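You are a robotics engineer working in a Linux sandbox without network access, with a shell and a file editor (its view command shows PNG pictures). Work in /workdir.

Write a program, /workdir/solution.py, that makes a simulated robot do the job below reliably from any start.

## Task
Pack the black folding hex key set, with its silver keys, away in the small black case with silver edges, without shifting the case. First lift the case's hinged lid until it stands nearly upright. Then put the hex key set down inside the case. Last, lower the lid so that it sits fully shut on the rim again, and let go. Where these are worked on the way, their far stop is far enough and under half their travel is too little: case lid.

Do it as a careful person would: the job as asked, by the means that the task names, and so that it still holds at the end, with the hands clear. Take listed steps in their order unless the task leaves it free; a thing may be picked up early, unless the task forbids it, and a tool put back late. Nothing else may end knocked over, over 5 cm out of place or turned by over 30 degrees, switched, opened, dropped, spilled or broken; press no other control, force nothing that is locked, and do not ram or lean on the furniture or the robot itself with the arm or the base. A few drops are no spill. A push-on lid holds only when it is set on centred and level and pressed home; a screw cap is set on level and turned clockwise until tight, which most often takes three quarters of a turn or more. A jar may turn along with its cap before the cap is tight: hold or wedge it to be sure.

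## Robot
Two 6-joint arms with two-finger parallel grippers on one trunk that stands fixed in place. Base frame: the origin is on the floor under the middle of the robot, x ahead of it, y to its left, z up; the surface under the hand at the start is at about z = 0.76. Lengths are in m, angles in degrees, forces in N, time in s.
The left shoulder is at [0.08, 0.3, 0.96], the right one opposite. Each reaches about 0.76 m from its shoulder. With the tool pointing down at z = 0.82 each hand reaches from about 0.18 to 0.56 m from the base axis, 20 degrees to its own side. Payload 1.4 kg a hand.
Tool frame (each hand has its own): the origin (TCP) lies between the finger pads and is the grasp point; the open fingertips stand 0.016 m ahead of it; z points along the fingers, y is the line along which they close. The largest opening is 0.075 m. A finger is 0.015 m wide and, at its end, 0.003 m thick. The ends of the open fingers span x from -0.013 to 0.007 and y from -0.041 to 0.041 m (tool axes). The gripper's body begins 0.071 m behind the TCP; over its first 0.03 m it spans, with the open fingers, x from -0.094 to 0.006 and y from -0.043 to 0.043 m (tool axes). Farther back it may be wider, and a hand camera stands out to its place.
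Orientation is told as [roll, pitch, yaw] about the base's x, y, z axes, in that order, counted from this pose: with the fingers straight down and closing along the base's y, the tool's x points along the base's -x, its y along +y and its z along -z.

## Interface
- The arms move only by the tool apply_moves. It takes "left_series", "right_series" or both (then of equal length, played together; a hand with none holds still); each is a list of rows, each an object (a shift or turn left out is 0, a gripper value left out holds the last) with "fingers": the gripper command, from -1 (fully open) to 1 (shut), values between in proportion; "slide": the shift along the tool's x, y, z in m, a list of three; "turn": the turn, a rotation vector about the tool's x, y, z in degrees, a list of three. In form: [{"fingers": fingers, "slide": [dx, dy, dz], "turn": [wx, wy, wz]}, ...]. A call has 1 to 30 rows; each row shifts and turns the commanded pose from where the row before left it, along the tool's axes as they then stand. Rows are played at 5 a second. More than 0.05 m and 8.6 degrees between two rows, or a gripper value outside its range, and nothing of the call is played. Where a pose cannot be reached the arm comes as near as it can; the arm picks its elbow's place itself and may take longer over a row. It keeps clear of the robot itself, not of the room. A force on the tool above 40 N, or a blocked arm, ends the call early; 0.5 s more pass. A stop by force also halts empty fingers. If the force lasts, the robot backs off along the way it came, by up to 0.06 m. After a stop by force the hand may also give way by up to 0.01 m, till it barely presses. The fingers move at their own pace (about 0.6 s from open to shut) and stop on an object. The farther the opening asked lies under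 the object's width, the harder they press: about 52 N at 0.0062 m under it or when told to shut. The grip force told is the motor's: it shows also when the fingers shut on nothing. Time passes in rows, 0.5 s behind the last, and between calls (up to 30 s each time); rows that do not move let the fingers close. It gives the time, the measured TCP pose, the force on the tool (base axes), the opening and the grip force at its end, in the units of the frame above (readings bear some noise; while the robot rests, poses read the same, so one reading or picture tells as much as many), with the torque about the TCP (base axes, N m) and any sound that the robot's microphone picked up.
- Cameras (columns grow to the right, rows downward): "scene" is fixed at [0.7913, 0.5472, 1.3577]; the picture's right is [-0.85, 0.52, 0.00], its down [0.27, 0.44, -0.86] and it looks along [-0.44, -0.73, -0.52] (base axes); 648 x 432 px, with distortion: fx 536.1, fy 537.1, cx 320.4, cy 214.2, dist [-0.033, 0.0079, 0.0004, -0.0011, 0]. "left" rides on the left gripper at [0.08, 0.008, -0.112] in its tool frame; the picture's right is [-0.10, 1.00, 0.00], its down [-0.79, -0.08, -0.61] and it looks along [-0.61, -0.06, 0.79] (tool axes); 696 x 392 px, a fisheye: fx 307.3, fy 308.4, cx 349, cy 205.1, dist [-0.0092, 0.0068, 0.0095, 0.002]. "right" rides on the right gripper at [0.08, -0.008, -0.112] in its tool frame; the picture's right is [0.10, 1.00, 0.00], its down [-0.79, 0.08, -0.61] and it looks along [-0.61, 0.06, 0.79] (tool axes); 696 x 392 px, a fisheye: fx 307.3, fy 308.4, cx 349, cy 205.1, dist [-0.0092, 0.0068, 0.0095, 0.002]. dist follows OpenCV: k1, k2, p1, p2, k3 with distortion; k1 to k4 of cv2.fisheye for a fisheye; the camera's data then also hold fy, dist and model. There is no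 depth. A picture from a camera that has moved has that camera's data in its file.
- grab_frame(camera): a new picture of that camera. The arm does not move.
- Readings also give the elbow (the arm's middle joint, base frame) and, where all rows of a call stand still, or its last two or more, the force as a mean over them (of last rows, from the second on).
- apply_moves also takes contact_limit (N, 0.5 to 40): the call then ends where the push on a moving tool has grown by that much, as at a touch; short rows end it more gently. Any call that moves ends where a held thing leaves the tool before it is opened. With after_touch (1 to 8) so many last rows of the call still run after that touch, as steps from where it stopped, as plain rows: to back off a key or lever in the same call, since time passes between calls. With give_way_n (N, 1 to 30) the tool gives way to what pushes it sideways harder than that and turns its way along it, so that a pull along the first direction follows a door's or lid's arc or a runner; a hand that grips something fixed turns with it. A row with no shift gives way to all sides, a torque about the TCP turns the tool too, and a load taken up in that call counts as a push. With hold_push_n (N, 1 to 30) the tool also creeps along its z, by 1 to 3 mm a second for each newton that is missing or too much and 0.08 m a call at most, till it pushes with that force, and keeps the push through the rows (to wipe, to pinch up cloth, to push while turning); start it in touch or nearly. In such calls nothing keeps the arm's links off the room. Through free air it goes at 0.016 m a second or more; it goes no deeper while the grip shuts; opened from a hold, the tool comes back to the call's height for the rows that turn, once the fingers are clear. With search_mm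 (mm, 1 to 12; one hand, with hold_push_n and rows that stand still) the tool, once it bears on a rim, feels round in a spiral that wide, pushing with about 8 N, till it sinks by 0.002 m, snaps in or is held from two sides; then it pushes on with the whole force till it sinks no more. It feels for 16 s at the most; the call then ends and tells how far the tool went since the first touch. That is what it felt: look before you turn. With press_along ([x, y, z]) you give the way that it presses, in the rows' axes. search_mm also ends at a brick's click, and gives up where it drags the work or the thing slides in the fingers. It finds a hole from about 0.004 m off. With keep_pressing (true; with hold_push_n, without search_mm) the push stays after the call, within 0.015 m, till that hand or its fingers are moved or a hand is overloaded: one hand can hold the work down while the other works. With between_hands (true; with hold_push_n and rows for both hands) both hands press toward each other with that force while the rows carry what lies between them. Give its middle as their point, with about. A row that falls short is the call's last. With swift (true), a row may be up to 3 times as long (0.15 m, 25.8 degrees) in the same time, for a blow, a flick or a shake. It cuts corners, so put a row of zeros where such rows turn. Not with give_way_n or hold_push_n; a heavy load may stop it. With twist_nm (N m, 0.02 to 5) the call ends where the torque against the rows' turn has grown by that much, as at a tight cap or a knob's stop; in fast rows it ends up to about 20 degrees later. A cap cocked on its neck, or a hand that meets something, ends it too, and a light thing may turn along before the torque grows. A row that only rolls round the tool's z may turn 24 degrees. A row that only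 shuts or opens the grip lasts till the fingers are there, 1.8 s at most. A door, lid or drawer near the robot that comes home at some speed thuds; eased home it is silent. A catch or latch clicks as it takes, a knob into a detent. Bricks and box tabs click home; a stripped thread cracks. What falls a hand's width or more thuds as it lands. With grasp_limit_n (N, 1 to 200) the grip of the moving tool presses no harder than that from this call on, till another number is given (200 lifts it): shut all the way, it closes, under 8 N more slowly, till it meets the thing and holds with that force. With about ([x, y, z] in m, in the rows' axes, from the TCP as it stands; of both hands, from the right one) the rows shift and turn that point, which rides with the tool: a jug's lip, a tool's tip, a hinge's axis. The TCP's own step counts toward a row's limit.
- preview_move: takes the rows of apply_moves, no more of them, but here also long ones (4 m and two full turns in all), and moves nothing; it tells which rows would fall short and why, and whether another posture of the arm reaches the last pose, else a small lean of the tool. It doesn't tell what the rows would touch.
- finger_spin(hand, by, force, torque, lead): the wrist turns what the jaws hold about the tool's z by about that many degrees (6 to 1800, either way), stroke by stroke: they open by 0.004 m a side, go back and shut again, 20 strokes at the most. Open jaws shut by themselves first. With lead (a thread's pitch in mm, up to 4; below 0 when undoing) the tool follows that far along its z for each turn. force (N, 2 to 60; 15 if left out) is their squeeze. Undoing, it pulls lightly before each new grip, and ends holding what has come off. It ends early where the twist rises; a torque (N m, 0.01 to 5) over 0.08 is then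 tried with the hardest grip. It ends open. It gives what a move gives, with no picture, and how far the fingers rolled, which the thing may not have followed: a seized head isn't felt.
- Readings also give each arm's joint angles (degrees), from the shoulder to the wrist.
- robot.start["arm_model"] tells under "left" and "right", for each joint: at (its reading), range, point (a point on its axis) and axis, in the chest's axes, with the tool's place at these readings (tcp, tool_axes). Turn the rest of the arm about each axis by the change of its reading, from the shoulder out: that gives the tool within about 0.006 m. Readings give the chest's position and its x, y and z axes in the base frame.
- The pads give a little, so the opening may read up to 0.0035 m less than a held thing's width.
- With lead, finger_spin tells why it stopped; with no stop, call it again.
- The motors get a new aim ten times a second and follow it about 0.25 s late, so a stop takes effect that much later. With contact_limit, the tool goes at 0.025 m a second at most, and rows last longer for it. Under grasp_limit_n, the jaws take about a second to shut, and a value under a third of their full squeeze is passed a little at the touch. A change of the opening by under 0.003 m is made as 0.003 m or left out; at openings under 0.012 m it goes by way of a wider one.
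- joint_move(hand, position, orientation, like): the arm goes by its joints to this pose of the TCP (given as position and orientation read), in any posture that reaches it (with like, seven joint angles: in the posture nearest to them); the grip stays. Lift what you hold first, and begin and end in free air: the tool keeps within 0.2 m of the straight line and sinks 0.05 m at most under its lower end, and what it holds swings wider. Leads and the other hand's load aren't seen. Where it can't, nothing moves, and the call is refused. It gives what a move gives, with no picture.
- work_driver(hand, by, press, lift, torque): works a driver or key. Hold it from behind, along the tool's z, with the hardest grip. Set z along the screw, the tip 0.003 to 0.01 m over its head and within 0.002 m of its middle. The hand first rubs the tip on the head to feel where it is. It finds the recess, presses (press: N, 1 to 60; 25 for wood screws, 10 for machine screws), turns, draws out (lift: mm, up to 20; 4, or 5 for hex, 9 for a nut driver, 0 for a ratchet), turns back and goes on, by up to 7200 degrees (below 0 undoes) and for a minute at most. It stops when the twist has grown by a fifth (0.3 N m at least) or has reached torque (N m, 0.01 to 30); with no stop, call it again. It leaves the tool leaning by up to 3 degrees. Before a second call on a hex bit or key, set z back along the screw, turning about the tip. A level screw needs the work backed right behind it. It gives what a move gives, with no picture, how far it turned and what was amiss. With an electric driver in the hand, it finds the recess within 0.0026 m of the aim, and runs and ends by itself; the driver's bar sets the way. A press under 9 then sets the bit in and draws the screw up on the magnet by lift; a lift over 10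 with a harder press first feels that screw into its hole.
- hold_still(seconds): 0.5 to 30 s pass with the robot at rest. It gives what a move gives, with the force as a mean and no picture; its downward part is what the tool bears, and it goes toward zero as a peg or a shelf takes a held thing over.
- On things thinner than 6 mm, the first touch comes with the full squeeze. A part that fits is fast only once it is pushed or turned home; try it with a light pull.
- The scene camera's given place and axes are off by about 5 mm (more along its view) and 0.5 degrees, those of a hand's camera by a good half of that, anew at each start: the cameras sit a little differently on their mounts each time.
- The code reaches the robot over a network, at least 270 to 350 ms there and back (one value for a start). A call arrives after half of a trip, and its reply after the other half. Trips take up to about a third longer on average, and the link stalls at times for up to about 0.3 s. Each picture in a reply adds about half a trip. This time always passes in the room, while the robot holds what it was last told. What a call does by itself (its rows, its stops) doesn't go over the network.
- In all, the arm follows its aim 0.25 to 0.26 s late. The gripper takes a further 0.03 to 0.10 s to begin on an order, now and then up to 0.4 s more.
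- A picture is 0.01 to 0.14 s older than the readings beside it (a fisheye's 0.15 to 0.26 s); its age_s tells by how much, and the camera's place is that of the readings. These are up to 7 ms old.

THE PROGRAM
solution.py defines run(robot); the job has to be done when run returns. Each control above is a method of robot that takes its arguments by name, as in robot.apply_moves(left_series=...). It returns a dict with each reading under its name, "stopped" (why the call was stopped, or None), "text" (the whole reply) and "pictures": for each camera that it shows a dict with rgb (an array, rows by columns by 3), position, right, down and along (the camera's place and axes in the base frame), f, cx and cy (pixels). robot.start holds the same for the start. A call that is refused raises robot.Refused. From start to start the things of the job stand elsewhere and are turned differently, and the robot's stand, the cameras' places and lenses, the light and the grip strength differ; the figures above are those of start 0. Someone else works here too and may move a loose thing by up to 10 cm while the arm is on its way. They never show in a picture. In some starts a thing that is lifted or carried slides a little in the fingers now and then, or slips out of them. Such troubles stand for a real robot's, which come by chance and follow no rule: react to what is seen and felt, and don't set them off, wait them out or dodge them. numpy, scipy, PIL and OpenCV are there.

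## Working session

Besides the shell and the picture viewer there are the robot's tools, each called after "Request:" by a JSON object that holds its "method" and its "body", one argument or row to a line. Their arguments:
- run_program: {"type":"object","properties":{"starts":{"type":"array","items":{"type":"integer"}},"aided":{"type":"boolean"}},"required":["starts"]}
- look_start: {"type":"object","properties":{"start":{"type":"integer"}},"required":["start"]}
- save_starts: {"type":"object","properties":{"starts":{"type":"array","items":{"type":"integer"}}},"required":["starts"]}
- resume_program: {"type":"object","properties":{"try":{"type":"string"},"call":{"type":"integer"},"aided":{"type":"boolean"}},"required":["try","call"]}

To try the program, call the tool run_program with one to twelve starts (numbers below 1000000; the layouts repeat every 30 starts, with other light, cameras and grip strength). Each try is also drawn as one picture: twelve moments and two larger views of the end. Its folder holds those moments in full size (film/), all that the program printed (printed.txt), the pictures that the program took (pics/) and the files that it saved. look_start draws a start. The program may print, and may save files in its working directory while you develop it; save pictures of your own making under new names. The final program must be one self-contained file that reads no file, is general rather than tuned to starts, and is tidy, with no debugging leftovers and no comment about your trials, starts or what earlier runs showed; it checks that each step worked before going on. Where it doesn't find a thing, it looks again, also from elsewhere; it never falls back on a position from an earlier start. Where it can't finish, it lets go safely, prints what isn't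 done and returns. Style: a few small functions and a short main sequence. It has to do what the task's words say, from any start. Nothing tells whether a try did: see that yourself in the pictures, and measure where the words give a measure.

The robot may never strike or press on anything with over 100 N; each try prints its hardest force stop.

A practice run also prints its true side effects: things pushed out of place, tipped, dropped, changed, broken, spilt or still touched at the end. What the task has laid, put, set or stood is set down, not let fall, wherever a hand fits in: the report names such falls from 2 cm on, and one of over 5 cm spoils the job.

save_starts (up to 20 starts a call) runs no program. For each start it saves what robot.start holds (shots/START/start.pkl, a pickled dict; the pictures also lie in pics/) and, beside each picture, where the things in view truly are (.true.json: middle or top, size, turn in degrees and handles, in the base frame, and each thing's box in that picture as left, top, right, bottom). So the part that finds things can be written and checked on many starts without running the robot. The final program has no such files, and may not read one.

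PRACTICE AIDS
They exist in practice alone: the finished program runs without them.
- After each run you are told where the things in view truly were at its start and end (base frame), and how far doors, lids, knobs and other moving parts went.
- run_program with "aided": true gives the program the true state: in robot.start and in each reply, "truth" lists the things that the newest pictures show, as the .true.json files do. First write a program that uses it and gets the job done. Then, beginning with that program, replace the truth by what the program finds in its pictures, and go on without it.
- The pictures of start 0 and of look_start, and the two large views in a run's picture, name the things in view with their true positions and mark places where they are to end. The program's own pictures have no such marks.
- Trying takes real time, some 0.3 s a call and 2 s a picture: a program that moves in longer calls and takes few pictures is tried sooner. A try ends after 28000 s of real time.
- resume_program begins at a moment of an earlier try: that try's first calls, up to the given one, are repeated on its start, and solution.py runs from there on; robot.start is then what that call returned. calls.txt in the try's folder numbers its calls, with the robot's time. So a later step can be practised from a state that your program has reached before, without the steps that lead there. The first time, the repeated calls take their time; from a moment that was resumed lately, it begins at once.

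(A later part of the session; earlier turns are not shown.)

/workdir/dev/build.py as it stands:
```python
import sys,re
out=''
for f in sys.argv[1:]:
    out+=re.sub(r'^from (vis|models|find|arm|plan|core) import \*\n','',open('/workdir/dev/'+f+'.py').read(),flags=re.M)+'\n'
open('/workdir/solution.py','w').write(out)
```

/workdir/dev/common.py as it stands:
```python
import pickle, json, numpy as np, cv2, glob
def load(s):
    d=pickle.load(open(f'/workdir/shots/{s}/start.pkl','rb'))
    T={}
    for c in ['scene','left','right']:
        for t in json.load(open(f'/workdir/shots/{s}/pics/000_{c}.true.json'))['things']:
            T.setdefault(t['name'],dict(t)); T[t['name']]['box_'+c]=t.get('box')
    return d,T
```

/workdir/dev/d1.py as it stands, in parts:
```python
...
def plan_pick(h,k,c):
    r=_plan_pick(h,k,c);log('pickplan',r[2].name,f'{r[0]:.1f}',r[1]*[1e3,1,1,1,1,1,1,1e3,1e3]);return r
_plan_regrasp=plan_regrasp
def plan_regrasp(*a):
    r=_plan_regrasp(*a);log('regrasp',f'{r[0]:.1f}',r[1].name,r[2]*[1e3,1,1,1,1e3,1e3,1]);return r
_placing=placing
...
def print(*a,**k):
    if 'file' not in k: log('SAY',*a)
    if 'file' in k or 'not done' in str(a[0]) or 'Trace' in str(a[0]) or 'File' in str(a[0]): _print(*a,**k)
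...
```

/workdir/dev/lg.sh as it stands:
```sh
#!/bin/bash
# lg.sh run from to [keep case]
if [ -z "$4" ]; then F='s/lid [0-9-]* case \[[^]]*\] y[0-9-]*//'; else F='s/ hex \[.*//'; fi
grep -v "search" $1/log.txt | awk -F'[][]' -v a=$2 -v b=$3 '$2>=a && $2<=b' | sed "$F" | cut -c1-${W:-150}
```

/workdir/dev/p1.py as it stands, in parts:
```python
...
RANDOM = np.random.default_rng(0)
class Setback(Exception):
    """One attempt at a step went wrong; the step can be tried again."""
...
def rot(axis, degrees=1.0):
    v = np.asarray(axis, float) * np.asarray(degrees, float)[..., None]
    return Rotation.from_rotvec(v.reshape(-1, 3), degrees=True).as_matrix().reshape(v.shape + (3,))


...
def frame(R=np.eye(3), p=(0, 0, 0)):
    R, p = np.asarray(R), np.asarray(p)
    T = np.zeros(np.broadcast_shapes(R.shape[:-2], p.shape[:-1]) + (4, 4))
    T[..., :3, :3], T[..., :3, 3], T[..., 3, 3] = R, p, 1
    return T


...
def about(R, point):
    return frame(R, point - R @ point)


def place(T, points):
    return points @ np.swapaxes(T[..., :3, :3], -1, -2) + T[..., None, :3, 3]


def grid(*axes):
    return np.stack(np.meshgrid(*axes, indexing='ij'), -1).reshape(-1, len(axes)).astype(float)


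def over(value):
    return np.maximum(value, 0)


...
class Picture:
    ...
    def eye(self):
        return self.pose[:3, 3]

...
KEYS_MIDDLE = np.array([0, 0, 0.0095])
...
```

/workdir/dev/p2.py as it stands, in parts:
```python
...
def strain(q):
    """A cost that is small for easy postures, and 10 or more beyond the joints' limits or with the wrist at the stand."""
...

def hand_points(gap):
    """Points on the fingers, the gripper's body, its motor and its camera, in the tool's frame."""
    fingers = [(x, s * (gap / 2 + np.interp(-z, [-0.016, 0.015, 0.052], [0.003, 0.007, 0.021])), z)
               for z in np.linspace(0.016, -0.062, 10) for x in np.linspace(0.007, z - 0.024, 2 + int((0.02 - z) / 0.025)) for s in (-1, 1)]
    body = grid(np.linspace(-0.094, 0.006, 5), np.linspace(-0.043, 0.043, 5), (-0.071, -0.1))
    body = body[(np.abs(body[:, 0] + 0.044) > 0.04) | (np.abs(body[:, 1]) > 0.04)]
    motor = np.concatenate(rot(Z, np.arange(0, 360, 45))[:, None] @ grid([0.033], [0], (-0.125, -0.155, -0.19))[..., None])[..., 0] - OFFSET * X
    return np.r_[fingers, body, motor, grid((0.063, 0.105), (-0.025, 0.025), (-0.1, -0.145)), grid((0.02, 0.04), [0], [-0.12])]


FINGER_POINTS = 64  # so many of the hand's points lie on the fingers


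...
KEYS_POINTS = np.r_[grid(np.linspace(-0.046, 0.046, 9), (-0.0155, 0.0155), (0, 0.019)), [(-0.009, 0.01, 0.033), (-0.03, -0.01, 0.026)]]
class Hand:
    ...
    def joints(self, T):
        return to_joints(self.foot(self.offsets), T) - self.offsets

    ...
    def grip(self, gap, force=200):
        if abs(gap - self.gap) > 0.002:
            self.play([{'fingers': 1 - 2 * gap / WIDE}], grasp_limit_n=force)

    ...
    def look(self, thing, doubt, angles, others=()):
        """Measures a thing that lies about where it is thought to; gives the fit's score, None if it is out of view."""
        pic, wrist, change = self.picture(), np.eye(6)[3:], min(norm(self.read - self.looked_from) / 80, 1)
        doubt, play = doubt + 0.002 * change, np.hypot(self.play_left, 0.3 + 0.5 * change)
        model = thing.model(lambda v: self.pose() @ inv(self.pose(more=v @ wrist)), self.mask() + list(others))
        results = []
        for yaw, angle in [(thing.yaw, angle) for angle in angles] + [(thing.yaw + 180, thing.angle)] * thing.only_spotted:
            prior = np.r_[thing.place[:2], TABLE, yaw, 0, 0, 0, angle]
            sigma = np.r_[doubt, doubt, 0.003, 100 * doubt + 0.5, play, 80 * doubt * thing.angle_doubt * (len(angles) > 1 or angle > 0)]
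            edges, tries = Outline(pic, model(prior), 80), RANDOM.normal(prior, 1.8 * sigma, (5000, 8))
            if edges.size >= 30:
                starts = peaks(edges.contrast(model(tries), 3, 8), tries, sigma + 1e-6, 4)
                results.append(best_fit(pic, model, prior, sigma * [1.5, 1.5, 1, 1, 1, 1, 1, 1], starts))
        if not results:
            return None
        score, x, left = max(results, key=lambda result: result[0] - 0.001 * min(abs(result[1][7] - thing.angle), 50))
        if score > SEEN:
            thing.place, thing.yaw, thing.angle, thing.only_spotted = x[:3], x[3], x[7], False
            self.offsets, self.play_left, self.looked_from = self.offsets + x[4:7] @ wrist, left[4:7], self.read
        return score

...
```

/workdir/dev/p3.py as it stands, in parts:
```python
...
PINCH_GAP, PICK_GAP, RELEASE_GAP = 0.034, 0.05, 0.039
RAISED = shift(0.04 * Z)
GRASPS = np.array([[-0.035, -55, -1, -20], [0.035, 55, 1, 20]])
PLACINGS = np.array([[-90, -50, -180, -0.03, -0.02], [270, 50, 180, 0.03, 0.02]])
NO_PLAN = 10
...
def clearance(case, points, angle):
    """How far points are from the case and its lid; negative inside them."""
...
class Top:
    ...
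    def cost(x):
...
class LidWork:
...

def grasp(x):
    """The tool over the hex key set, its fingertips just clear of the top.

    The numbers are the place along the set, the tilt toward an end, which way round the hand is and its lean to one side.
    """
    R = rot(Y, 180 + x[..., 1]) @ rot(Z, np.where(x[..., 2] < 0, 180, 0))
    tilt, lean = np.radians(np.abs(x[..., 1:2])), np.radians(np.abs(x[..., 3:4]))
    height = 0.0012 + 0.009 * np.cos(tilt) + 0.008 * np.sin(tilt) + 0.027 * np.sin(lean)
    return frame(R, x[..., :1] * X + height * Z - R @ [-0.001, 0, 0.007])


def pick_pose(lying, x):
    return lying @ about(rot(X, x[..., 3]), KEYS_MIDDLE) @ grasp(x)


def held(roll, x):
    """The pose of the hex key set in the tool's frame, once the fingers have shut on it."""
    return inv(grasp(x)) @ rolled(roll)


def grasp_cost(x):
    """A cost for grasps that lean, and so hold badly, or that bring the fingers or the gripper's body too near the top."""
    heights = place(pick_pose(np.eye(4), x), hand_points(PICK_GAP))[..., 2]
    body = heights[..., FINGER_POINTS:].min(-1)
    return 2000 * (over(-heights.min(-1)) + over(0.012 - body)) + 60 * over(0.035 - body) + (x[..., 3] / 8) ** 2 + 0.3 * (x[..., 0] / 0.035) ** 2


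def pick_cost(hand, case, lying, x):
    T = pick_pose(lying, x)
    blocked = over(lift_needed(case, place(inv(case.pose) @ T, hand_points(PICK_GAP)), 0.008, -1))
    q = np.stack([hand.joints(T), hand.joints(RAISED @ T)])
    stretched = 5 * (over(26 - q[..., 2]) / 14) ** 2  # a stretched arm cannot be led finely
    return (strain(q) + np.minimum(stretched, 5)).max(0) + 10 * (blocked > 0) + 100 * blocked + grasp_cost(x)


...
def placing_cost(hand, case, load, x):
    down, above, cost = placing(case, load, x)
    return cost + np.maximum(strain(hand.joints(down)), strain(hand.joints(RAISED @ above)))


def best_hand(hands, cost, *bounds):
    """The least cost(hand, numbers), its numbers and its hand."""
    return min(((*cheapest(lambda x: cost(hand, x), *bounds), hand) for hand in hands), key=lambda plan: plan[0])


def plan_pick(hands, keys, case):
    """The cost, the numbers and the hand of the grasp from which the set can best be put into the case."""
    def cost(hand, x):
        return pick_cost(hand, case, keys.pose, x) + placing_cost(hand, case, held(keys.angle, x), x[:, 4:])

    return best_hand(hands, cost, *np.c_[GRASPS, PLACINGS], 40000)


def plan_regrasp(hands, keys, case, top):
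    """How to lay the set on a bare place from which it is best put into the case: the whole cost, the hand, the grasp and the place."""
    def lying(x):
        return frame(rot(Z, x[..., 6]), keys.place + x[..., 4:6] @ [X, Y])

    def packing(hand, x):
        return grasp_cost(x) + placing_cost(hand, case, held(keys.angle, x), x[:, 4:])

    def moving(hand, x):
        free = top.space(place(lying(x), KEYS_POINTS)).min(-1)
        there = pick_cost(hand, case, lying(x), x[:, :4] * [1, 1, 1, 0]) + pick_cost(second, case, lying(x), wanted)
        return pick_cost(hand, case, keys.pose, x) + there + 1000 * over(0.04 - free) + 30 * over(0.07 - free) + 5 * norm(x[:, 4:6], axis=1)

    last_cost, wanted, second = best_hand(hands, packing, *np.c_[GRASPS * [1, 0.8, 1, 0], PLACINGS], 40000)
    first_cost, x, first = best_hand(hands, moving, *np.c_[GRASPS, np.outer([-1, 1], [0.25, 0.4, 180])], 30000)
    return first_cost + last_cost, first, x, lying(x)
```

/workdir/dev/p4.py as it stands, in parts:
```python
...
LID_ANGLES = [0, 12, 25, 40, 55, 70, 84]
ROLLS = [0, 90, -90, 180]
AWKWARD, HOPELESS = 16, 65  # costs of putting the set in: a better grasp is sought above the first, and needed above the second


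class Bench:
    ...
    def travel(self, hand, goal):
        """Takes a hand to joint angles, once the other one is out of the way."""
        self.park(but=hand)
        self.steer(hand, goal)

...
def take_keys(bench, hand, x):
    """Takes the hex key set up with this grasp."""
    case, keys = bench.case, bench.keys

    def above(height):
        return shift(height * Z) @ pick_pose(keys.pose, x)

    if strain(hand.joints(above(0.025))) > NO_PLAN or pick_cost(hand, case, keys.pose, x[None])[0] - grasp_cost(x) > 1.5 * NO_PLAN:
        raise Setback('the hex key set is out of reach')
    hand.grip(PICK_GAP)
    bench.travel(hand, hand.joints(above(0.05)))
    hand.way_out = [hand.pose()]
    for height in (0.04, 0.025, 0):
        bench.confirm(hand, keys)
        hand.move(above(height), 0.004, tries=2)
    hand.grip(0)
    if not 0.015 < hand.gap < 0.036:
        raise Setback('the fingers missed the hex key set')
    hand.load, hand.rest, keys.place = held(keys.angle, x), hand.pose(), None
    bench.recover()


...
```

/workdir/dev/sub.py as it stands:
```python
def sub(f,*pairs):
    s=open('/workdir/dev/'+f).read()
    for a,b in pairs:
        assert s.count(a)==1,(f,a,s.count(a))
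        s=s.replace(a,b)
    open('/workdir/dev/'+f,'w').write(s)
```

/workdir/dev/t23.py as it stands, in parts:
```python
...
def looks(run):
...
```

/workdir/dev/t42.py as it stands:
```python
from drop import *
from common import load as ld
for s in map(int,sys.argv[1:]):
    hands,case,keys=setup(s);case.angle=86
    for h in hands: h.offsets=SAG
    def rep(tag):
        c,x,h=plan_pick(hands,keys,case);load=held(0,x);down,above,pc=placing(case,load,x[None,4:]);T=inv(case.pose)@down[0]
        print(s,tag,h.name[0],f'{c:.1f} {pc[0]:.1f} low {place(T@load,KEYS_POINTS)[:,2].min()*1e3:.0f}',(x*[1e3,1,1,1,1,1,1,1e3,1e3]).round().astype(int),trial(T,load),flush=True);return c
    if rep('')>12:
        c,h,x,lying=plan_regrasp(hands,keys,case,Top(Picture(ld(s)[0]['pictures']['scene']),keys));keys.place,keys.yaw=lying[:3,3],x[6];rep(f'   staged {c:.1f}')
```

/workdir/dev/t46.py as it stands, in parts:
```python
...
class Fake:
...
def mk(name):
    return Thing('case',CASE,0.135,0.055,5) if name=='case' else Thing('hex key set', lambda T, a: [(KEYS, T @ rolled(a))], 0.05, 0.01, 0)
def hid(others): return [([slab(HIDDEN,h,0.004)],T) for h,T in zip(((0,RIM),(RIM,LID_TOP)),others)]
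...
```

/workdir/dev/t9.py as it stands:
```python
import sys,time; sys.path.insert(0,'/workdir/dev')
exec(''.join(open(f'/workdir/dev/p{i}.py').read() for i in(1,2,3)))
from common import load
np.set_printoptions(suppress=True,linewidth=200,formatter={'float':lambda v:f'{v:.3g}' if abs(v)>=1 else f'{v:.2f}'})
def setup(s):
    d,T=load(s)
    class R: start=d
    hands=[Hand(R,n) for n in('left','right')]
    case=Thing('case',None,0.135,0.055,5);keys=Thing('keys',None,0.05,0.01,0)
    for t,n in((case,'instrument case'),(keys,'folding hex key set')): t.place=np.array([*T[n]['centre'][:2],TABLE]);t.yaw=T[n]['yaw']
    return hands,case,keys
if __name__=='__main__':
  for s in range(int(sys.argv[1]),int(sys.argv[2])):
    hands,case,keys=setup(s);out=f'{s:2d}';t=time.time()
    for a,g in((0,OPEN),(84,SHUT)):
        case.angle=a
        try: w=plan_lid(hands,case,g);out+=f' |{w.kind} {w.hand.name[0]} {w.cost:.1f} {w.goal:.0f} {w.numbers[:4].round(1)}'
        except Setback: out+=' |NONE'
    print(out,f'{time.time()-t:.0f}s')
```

```bash
cd /workdir; cat dev/t46.py | head -50; grep -h "grip 0 {} -> 0.0[0-9]*[1-9]" runs/02[3-7]_*/log.txt | sed 's/lid .* hex//' | awk '{print $7, $NF}' | sort | uniq -c | sort -k2 | tr '\n' ';'
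```

```text
# survey looks: score of the right and the reversed way round
from t23 import *
import copy
class Fake:
    def __init__(s,d,n): s.d,s.n=d,n
    def hold_still(s,**k): return None
    def grab_frame(s,**k): return {'pictures':{s.n:s.d}}
Hand.check=lambda s,r:None
def mk(name):
    return Thing('case',CASE,0.135,0.055,5) if name=='case' else Thing('hex key set', lambda T, a: [(KEYS, T @ rolled(a))], 0.05, 0.01, 0)
def hid(others): return [([slab(HIDDEN,h,0.004)],T) for h,T in zip(((0,RIM),(RIM,LID_TOP)),others)]
if __name__=='__main__':
 for run in sys.argv[1:]:
    out=[]
    for r,d,h in looks(run):
        name,p,yaw,a=r['thing'];T=r['truth']
        if r['doubt']<0.01 or not r['score'] or r['score']<SEEN or not hasattr(h,'play_left'): continue
        t=T.get('instrument case' if name=='case' else 'folding hex key set')
        if not t or name=='case' and abs(T['case lid']['now'])>3 or name!='case' and t['tilt']>10: continue
        if abs((yaw-t['yaw']+180)%360-180)>90: yaw+=180;flag='!'
        else: flag=''
        h.robot=Fake(d,h.name);sc=[]
        for f in (0,180):
            th=mk(name);th.place,th.yaw,th.angle=p,yaw+f,0;sc.append(copy.copy(h).look(th,0.012,[0],hid(r['others'])) or 0)
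        out.append(f"{name[0]}{flag}{sc[0]:.2f}/{sc[0]-sc[1]:+.2f}")
    print(run[8:],*out[:9],flush=True)
      1 0.0029 t22;      1 0.0201 t70;      1 0.0303 t0;      1 0.0304 t0;      1 0.0304 t1;      1 0.0304 t177;      1 0.0304 t2;      1 0.0304 t3;      1 0.0304 t6;      1 0.0305 t2;      1 0.0306 t0;      1 0.0306 t2;      1 0.0306 t3;      1 0.0306 t6;      1 0.0306 t7;      2 0.0307 t0;      1 0.0308 t2;      2 0.0309 t0;      1 0.0309 t5;      1 0.0311 t3;      1 0.0312 t1;      2 0.0313 t0;      1 0.0313 t7;      1 0.0315 t4;
```

```bash
cd /workdir/dev; export OMP_NUM_THREADS=1 OPENBLAS_NUM_THREADS=1; sed -n 1,30p t23.py | cut -c1-220; cat > t49.py <<'E'
# looks at a set that lies rolled: score for each roll and way round
from t46 import *
import glob
tiles=[]
for run in sorted(glob.glob('/workdir/runs/02[1-9]_*')):
  try: L=list(looks(run))
  except Exception as e: continue
  for r,d,h in L:
    name,p,yaw,a=r['thing'];T=r['truth'];t=T.get('folding hex key set')
    if name=='case' or not t or t['tilt']<30 or t['centre'][2]<0.7 or not hasattr(h,'play_left'): continue
    if np.linalg.norm(np.array(t['centre'][:2])-p[:2])>0.04: continue
    h.robot=Fake(d,h.name);sc=[]
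    for roll in (0,90,-90,180):
      for f in (0,180):
        th=mk(name);th.place,th.yaw,th.angle,th.only_spotted=p,t['yaw']+f,roll,False;sc.append(copy.copy(h).look(th,r['doubt'],[roll],hid(r['others'])) or 0)
    print(run[14:],r['n'],r['doubt'],'t',t['tilt'],'took',r['after'][2],np.round(sc,2),flush=True)
E
python3 t49.py
```

```text
# true camera poses of looks -> errs.pkl
from t9 import *
import pickle,glob,json,os
CASE=lambda T,a:[(BODY,T),(LID,T@hinged(a))]
def looks(run):
    pics={}
    for f in glob.glob(run+'/pics/*.json'):
        j=json.load(open(f));pics[tuple(np.round(j['position'],4))+tuple(np.round(j['along'],3))]=f[:-5]+'.png'
    for r in pickle.load(open(run+'/looks.pkl','rb')):
        d=r['data'];key=np.r_[d['position'],d['along']];k=min(pics,key=lambda k:norm(np.array(k)-key))
        d=dict(d,rgb=cv2.imread(pics[k])[:,:,::-1].copy());h=Hand.__new__(Hand);vars(h).update(r['hand'])
        for a in('load',):
            if getattr(h,a) is not None and np.ndim(getattr(h,a))==0: setattr(h,a,None)
        yield r,d,h
if __name__=='__main__':
  for run in sys.argv[1:]:
    out=[]
    for r,d,h in looks(run):
        T=r['truth']
        if r['thing'][0]!='case' or 'instrument case' not in T: continue
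        c=T['instrument case'];P=frame(rot(Z,c['yaw']),[*c['centre'][:2],TABLE]);a=T['case lid']['now']
        pic=Picture(d);G=to_pose(h.root,h.read+getattr(h,'offsets',0));h.offsets=np.zeros(6);F=h.pose();pic.pose=F@h.mount;tw=getattr(h,'twist',G[:3,:3]@F[:3,:3].T)
        # x: error of tool (shift, turn about tcp), yaw, lid
        def model(x): return CASE(inv(shift(x[...,:3])@about(rot(x[...,3:6]),F[:3,3]))@P@frame(rot(Z,x[...,6])),a+x[...,7])+h.mask()
        starts=[np.r_[0,0,0,turn_of(tw),0,0],np.r_[(G-F)[:3,3]+P[:3,3]-r['after'][0],turn_of(tw),0,0]]
        if out and out[-1]['name']==h.name: starts.append(out[-1]['x'])
        e=Outline(pic,model(starts[0]),150)
        if e.size<30: continue
        C=starts[0]+RANDOM.normal(size=(6000,8))*[.008,.008,.012,2,2,2,0,0]
        sc=e.contrast(model(C),2,6);starts+=list(C[np.argsort(-sc)[:5]])
026_start69 183 0.012 t 90 took -90.0 [0.26 0.27 0.60 0.76 0.83 0.57 0.32 0.33]
026_start69 191 0.003 t 90 took -90.0 [0.26 0.24 0.68 0.70 0.73 0.63 0.38 0.36]
026_start69 195 0.003 t 90 took -90.0 [0.23 0.23 0.63 0.66 0.68 0.50 0.34 0.35]
027_start72 101 0.012 t 177 took -90.0 [0.50 0.37 0.59 0.55 0.51 0.65 0.75 0.54]
027_start72 105 0.003 t 177 took -90.0 [0.35 0.35 0.47 0.53 0.50 0.47 0.54 0.40]
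027_start72 109 0.003 t 177 took -90.0 [0.35 0.36 0.14 0.39 0.22 0.41 0.62 0.44]
027_start72 114 0.012 t 177 took -90.0 [0.47 0.35 0.61 0.61 0.59 0.63 0.66 0.60]
027_start72 118 0.003 t 177 took -90.0 [0.32 0.36 0.49 0.63 0.47 0.56 0.59 0.56]
027_start72 121 0.003 t 177 took -90.0 [0.31 0.35 0.49 0.50 0.50 0.54 0.68 0.53]
027_start72 125 0.003 t 177 took -90.0 [0.28 0.39 0.49 0.52 0.47 0.52 0.64 0.55]
```

```bash
cd /workdir; W=170 dev/lg.sh runs/027_start72 128 140 k | cut -c1-140; sed -n 130,136p runs/027_start72/calls.txt | cut -c1-260
```

```text
[128] r grip 0 {} -> 0.0304 lid 88 case [2.1 2.1 0.0] y0
[130]   move [1.5 3.7 -4.9] 30.4 [6.5 6.4 -2.8] lid 88 case [2.1 2.1 0.0] y0
[133] r load q0.38 [0.5 0.9 -4.5 -1.0 -13.8 1.5]  lid 88 case [2.1 2.1 0.0] y0
[133] placing [6.0 49.8 -77.2 8.9 -1.5] low 10 mid [8.9 -1.5 56.0]
[134] r travel [24.0 -4.0 89.0 67.0 10.0 -7.0] [0.1 0.8 -0.3 0.4 -0.3 -0.4] OUT 0
[136] r case 12 q0.75 [-23.5 -2.6 -0.5 6.3 -2.3 -0.0 1.5 3.1] a89.2 lid 88 case [21.9 -0.7 0.0] y10
[138] r load q0.27 [3.8 0.7 -3.4 0.0 10.0 0.5]  lid 88 case [21.9 -0.7 0.0] y10
[138] placing [5.6 44.7 -79.9 6.7 1.4] low 4 mid [6.7 1.4 48.4]
[139] r travel [15.0 12.0 80.0 66.0 -5.0 -36.0] [0.1 -0.1 0.5 -0.2 0.3 0.3] OUT 0
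130 252.0 s apply_moves
131 254.0 s hold_still
132 255.8 s hold_still
133 256.2 s grab_frame
134 258.8 s joint_move
135 260.7 s hold_still
136 261.0 s grab_frame
```

```bash
cd /workdir/dev; export OMP_NUM_THREADS=1 OPENBLAS_NUM_THREADS=1; cat > e.py <<'E'
from sub import sub
sub('p1.py',("""    return frame(R, point - R @ point)""","""    return frame(R, point - (R @ point[..., None])[..., 0])"""))
sub('p2.py',('''def hand_points(gap):
    """Points on the fingers, the gripper's body, its motor and its camera, in the tool's frame."""
    fingers = [(x, s * (gap / 2 + np.interp(-z, [-0.016, 0.015, 0.052], [0.003, 0.007, 0.021])), z)''',
'''def shut_hand():
    """Points on the shut fingers, the gripper's body, its motor and its camera, in the tool's frame."""
    fingers = [(x, s * np.interp(-z, [-0.016, 0.015, 0.052], [0.003, 0.007, 0.021]), z)'''),
('''FINGER_POINTS = 64  # so many of the hand's points lie on the fingers
''','''SHUT_HAND, FINGER_POINTS = shut_hand(), 64  # so many of its points lie on the fingers


def hand_points(gap):
    on_fingers = np.arange(len(SHUT_HAND))[:, None] < FINGER_POINTS
    return SHUT_HAND + np.multiply.outer(gap / 2, np.sign(SHUT_HAND) * Y * on_fingers)
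'''),
('''        for yaw, angle in [(thing.yaw, angle) for angle in angles] + [(thing.yaw + 180, thing.angle)] * thing.only_spotted:
''','''        for yaw, angle in grid(thing.yaw + np.array([0, 180] if thing.only_spotted else [0]), angles):
'''),
('''        score, x, left = max(results, key=lambda result: result[0] - 0.001 * min(abs(result[1][7] - thing.angle), 50))
''','''        trust = 0.0003 if thing.only_spotted else 0.001
        score, x, left = max(results, key=lambda result: result[0] - trust * min(abs(result[1][7] - thing.angle), 50))
'''))
sub('p3.py',("GRASPS = np.array([[-0.035, -55, -1, -20], [0.035, 55, 1, 20]])","GRASPS = np.array([[-0.035, -55, -1, -12, -25], [0.035, 55, 1, 12, 25]])"),
('''def grasp(x):
    """The tool over the hex key set, its fingertips just clear of the top.

    The numbers are the place along the set, the tilt toward an end, which way round the hand is and its lean to one side.
    """
''','''def pick_gap(x):
    return PICK_GAP + 0.0009 * np.abs(x[..., 4])


def grasp(x):
    """The tool as it holds the hex key set, its fingertips just clear of the top.

    The numbers are the place along the set, the tilt toward an end and which way round the hand is; then its lean to one
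    side and its twist, which the set follows as the fingers shut.
    """
'''),
("+ 0.027 * np.sin(lean)","+ (pick_gap(x)[..., None] / 2 + 0.002) * np.sin(lean)"),
("    return lying @ about(rot(X, x[..., 3]), KEYS_MIDDLE) @ grasp(x)","    return lying @ about(rot(Z, x[..., 4]) @ rot(X, x[..., 3]), KEYS_MIDDLE + x[..., :1] * X) @ grasp(x)"),
('''    """A cost for grasps that lean, and so hold badly, or that bring the fingers or the gripper's body too near the top."""
    heights = place(pick_pose(np.eye(4), x), hand_points(PICK_GAP))[..., 2]
    body = heights[..., FINGER_POINTS:].min(-1)
    return 2000 * (over(-heights.min(-1)) + over(0.012 - body)) + 60 * over(0.035 - body) + (x[..., 3] / 8) ** 2 + 0.3 * (x[..., 0] / 0.035) ** 2
''','''    """A cost for grasps that are askew, and so may miss, or that bring the fingers or the gripper's body too near the top."""
    heights = place(pick_pose(np.eye(4), x), hand_points(pick_gap(x)))[..., 2]
    body, askew = heights[..., FINGER_POINTS:].min(-1), (x[..., 3] / 7) ** 2 + (x[..., 4] / 8) ** 2
    return 2000 * (over(-heights.min(-1)) + over(0.012 - body)) + 60 * over(0.035 - body) + askew + 0.3 * (x[..., 0] / 0.035) ** 2
'''),
("place(inv(case.pose) @ T, hand_points(PICK_GAP))","place(inv(case.pose) @ T, hand_points(pick_gap(x)))"),
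("return pick_cost(hand, case, keys.pose, x) + placing_cost(hand, case, held(keys.angle, x), x[:, 4:])","return pick_cost(hand, case, keys.pose, x) + placing_cost(hand, case, held(keys.angle, x), x[:, 5:])"),
("return frame(rot(Z, x[..., 6]), keys.place + x[..., 4:6] @ [X, Y])","return frame(rot(Z, x[..., 7]), keys.place + x[..., 5:7] @ [X, Y])"),
("return grasp_cost(x) + placing_cost(hand, case, held(keys.angle, x), x[:, 4:])","return grasp_cost(x) + placing_cost(hand, case, held(keys.angle, x), x[:, 5:])"),
("x[:, :4] * [1, 1, 1, 0])","x[:, :5] * [1, 1, 1, 0, 0])"),("5 * norm(x[:, 4:6], axis=1)","5 * norm(x[:, 5:7], axis=1)"),
("GRASPS * [1, 0.8, 1, 0]","GRASPS * [1, 0.8, 1, 0, 0]"))
sub('p4.py',('''    hand.grip(PICK_GAP)
    bench.travel(hand, hand.joints(above(0.05)))
''','''    beside_case = clearance(case, place(keys.pose, KEYS_POINTS), case.angle).min() < 0.02
    hand.grip(pick_gap(x))
    bench.travel(hand, hand.joints(above(0.11 if beside_case and strain(hand.joints(above(0.11))) < NO_PLAN else 0.05)))
'''),
('''    if not 0.015 < hand.gap < 0.036:
        raise Setback('the fingers missed the hex key set')
''','''    rolls = [roll for roll, (low, high) in WIDTHS.items() if low < hand.gap < high]
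    if keys.angle not in rolls:
        hand.grip(pick_gap(x))
        keys.angles, keys.only_spotted = rolls or ROLLS, True
        raise Setback('the fingers did not shut on the hex key set as it was seen')
'''),
("ROLLS = [0, 90, -90, 180]\n","ROLLS = [0, 90, -90, 180]\nWIDTHS = {roll: (0.015, 0.027) if roll % 180 else (0.027, 0.035) for roll in ROLLS}  # of the hex key set between the fingers\n"))
sub('d1.py',("r[1]*[1e3,1,1,1,1,1,1,1e3,1e3]","r[1]*[1e3,1,1,1,1,1,1,1,1e3,1e3]"),("r[2]*[1e3,1,1,1,1e3,1e3,1]","r[2]*[1e3,1,1,1,1,1e3,1e3,1]"))
sub('t42.py',("x[None,4:]","x[None,5:]"),("x*[1e3,1,1,1,1,1,1,1e3,1e3]","x*[1e3,1,1,1,1,1,1,1,1e3,1e3]"),("keys.place,keys.yaw=lying[:3,3],x[6];rep(f'   staged {c:.1f}')","keys.place,keys.yaw=lying[:3,3],x[7];rep(f'   staged {c:.1f} {x[1:5].round()}')"))
E
python3 e.py; head -12 t9.py | cut -c1-200;  python3 t42.py 28 17 9 4 > /tmp/a.txt & python3 t42.py 23 8 1 18 27 29 13 > /tmp/b.txt; wait; cat /tmp/a.txt /tmp/b.txt | cut -c1-170
```

```text
import sys,time; sys.path.insert(0,'/workdir/dev')
exec(''.join(open(f'/workdir/dev/p{i}.py').read() for i in(1,2,3)))
from common import load
np.set_printoptions(suppress=True,linewidth=200,formatter={'float':lambda v:f'{v:.3g}' if abs(v)>=1 else f'{v:.2f}'})
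def setup(s):
    d,T=load(s)
    class R: start=d
    hands=[Hand(R,n) for n in('left','right')]
    case=Thing('case',None,0.135,0.055,5);keys=Thing('keys',None,0.05,0.01,0)
    for t,n in((case,'instrument case'),(keys,'folding hex key set')): t.place=np.array([*T[n]['centre'][:2],TABLE]);t.yaw=T[n]['yaw']
    return hands,case,keys
if __name__=='__main__':
28  l 50.1 37.8 low 130 [  6 -46   1  12  20 -10 -44   3  -2  -4] flat 1.00 lean 0.00 block 0.00 out 0.00
28    staged 26.3 [-45 0.00 10 22] r 10.8 8.6 low 25 [-34  17  -1   9  -2 187  50  -5 -14  -1] flat 1.00 lean 0.00 block 0.00 out 0.00
17  l 17.2 12.4 low 37 [-19  12  -1  12  -9 191  50 -30 -11  -2] flat 0.62 lean 0.29 block 0.08 out 0.00
17    staged 56.9 [-28 -1 2 2] l 14.0 12.3 low 37 [ 34 -21   0  -2  -6   9 -44  30  -3  -2] flat 0.58 lean 0.42 block 0.00 out 0.00
9  l 55.9 52.2 low 155 [-19 -41   0  -1  11 200 -49   6  15  -1] flat 1.00 lean 0.00 block 0.00 out 0.00
9    staged 12.4 [-37 1 1 3] r 11.5 10.1 low 31 [-33  12  -1  -5  -6 179  50  -6 -18  -8] flat 1.00 lean 0.00 block 0.00 out 0.00
4  l 10.8 8.5 low 25 [-35   4  -1  -7   2  -5  50  32   9  -3] flat 0.71 lean 0.29 block 0.00 out 0.00
23  l 49.6 45.4 low 125 [ -27  -33   -1   -8   10  -18   49 -167    4   -1] flat 0.54 lean 0.46 block 0.00 out 0.00
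23    staged 34.7 [-37 1 -3 -2] r 33.6 30.8 low 105 [-22 -40   1   7   4   3 -43  -3 -15  -6] flat 1.00 lean 0.00 block 0.00 out 0.00
8  l 38.6 35.0 low 117 [-26  37   0 -11  -3  11  47 -14  12  -2] flat 0.88 lean 0.04 block 0.08 out 0.00
8    staged 37.7 [-28 -0.00 -2 1] l 37.1 35.0 low 112 [ 33 -34   1  -7   1 191 -50  15   2  -1] flat 0.67 lean 0.29 block 0.04 out 0.00
1  r 5.7 4.8 low 23 [-35   4   0  -3   3   0  29  13   6   3] flat 1.00 lean 0.00 block 0.00 out 0.00
18  r 12.5 11.1 low 56 [-14  42   0   5  -2 187   9  -9  -3   2] flat 1.00 lean 0.00 block 0.00 out 0.00
18    staged 8.3 [23 -1 0.00 -1] r 6.9 5.9 low 20 [-34   2   0   5   1 184  50  -7 -10  -5] flat 0.92 lean 0.08 block 0.00 out 0.00
27  l 8.0 6.9 low 23 [ 32 -19   1  -4   3 176 -41  -9   1   1] flat 0.96 lean 0.04 block 0.00 out 0.00
29  r 7.1 6.0 low 24 [ 34 -12   0   5   3   7 -39  10   0  -1] flat 0.96 lean 0.04 block 0.00 out 0.00
13  l 11.7 9.7 low 39 [ 21 -29   0   8  -5   7 -33   7  -8  -2] flat 1.00 lean 0.00 block 0.00 out 0.00
```

```bash
cd /workdir/dev; export OMP_NUM_THREADS=1 OPENBLAS_NUM_THREADS=1; cat > t50.py <<'E'
from t9 import *
A=cheapest
def make(rounds,kids,frac,sparse,hi,lo,decay=1):
    def cheapest(cost, low, high, count):
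        low, high = np.array(low, float), np.array(high, float)
        x = RANDOM.uniform(low, high, (count, len(low)));n=count//frac
        for spread in np.geomspace(hi,lo,rounds):
            costs = np.concatenate([cost(part) for part in np.array_split(x, len(x) // 2000 + 1)])
            best = x[costs.argsort()[:max(int(n),3)]];n*=decay
            k=kids*(count//frac)//len(best)
            noise = RANDOM.normal(0, spread, (k * len(best), len(low))) * (high - low);noise*=RANDOM.random(noise.shape)<sparse
            x = np.r_[best, np.clip(np.repeat(best, k, 0) + noise, low, high)]
        return costs.min(), best[0]
    return cheapest
V={'A':A,'B':make(14,10,100,0.4,0.15,0.01),'C':make(14,10,100,0.5,0.12,0.008,0.75),'D':make(14,10,100,1,0.08,0.005,0.75),'E':make(24,6,100,0.4,0.15,0.008,0.85)}
for s in map(int,sys.argv[1:]):
    hands,case,keys=setup(s);case.angle=86;o=[]
    for n,f in V.items():
        cheapest=f;t=time.time();c=[plan_pick(hands,keys,case)[0] for _ in range(2)];o.append(f'{n} {c[0]:.1f} {c[1]:.1f} ({(time.time()-t)/2:.1f}s)')
    print(s,*o,flush=True)
E
python3 t50.py 4 17 18 29 > /tmp/a.txt & python3 t50.py 13 8 27 1 > /tmp/b.txt; wait; cat /tmp/a.txt /tmp/b.txt | cut -c1-170
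```

```text
4 A 13.4 12.5 (3.3s) B 14.2 12.3 (3.3s) C 14.2 14.0 (3.3s) D 13.7 14.1 (3.5s) E 14.5 15.1 (3.3s)
17 A 16.7 16.7 (3.5s) B 19.8 18.8 (3.4s) C 19.3 19.4 (3.4s) D 20.1 19.9 (3.5s) E 15.6 15.3 (3.5s)
18 A 12.3 12.7 (3.0s) B 12.3 12.3 (3.1s) C 13.1 11.3 (3.1s) D 11.9 11.7 (3.1s) E 12.7 12.3 (3.3s)
29 A 4.4 5.2 (3.2s) B 5.8 6.4 (3.3s) C 5.3 6.2 (3.4s) D 6.5 5.6 (3.3s) E 6.4 6.4 (3.3s)
13 A 10.3 10.4 (3.1s) B 10.9 11.1 (3.1s) C 10.7 9.9 (3.2s) D 9.9 11.5 (3.4s) E 10.0 10.7 (3.2s)
8 A 41.3 37.2 (3.3s) B 38.5 36.6 (3.4s) C 40.6 38.3 (3.4s) D 39.1 38.4 (3.4s) E 40.2 44.9 (3.5s)
27 A 10.4 9.1 (3.3s) B 8.5 6.9 (3.3s) C 9.1 7.7 (3.4s) D 7.8 8.6 (3.5s) E 7.7 7.9 (3.5s)
1 A 5.8 6.9 (3.2s) B 7.2 7.2 (3.2s) C 6.6 6.5 (3.2s) D 5.5 7.1 (3.1s) E 7.7 6.6 (3.0s)
```

```bash
cd /workdir/dev; export OMP_NUM_THREADS=1 OPENBLAS_NUM_THREADS=1; cat > e.py <<'E'
from sub import sub
sub('p3.py',("return best_hand(hands, cost, *np.c_[GRASPS, PLACINGS], 40000)","return best_hand(hands, cost, *np.c_[GRASPS * [1, 1, 1, 1, 0], PLACINGS], 60000)"))
E
python3 e.py; python3 t42.py 28 17 4 > /tmp/a.txt & python3 t42.py 1 18 27 29 13 > /tmp/b.txt; wait; cat /tmp/a.txt /tmp/b.txt | cut -c1-170; cd ..; python3 dev/build.py p1 p2 p3 p4 d1
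```

```text
28  l 78.7 32.3 low 88 [-34 -39  -1  12   0  -1  50 180 -15   0] flat 0.54 lean 0.46 block 0.00 out 0.00
28    staged 24.9 [-44 0.00 12 17] r 10.1 9.7 low 29 [ 35 -18   0   0   0   1 -50   7 -16  -7] flat 1.00 lean 0.00 block 0.00 out 0.00
17  l 18.4 15.2 low 69 [ 25 -38   1  11   0   7  -7  40  -1   0] flat 1.00 lean 0.00 block 0.00 out 0.00
17    staged 57.6 [-29 -0.00 3 1] r 14.8 13.4 low 47 [-26  30  -1  -1   0  -7  35  28   5   0] flat 0.79 lean 0.21 block 0.00 out 0.00
4  l 12.5 9.6 low 33 [ 35 -20   0 -10   0   9 -38  32  -3   1] flat 0.88 lean 0.12 block 0.00 out 0.00
4    staged 9.5 [-36 1 -8 3] r 6.0 5.1 low 18 [-30  -3  -1  -4   0  -4  48  11  12  -2] flat 1.00 lean 0.00 block 0.00 out 0.00
1  l 4.9 3.5 low 12 [-35  -6   0   7   0   1  50  14  12   1] flat 1.00 lean 0.00 block 0.00 out 0.00
18  r 11.5 11.3 low 52 [-20  37  -1  -2   0 188  19  -8  -4  -2] flat 1.00 lean 0.00 block 0.00 out 0.00
27  l 7.7 7.1 low 20 [-35  14  -1   3   0  -6  50   8   4  -2] flat 0.75 lean 0.25 block 0.00 out 0.00
29  r 4.9 4.0 low 19 [-30 -34   1  -6   0   6  30  12   7   3] flat 1.00 lean 0.00 block 0.00 out 0.00
13  l 10.2 8.4 low 37 [ 35 -34   1  -8   0   8 -27   8  -6  -3] flat 1.00 lean 0.00 block 0.00 out 0.00
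```

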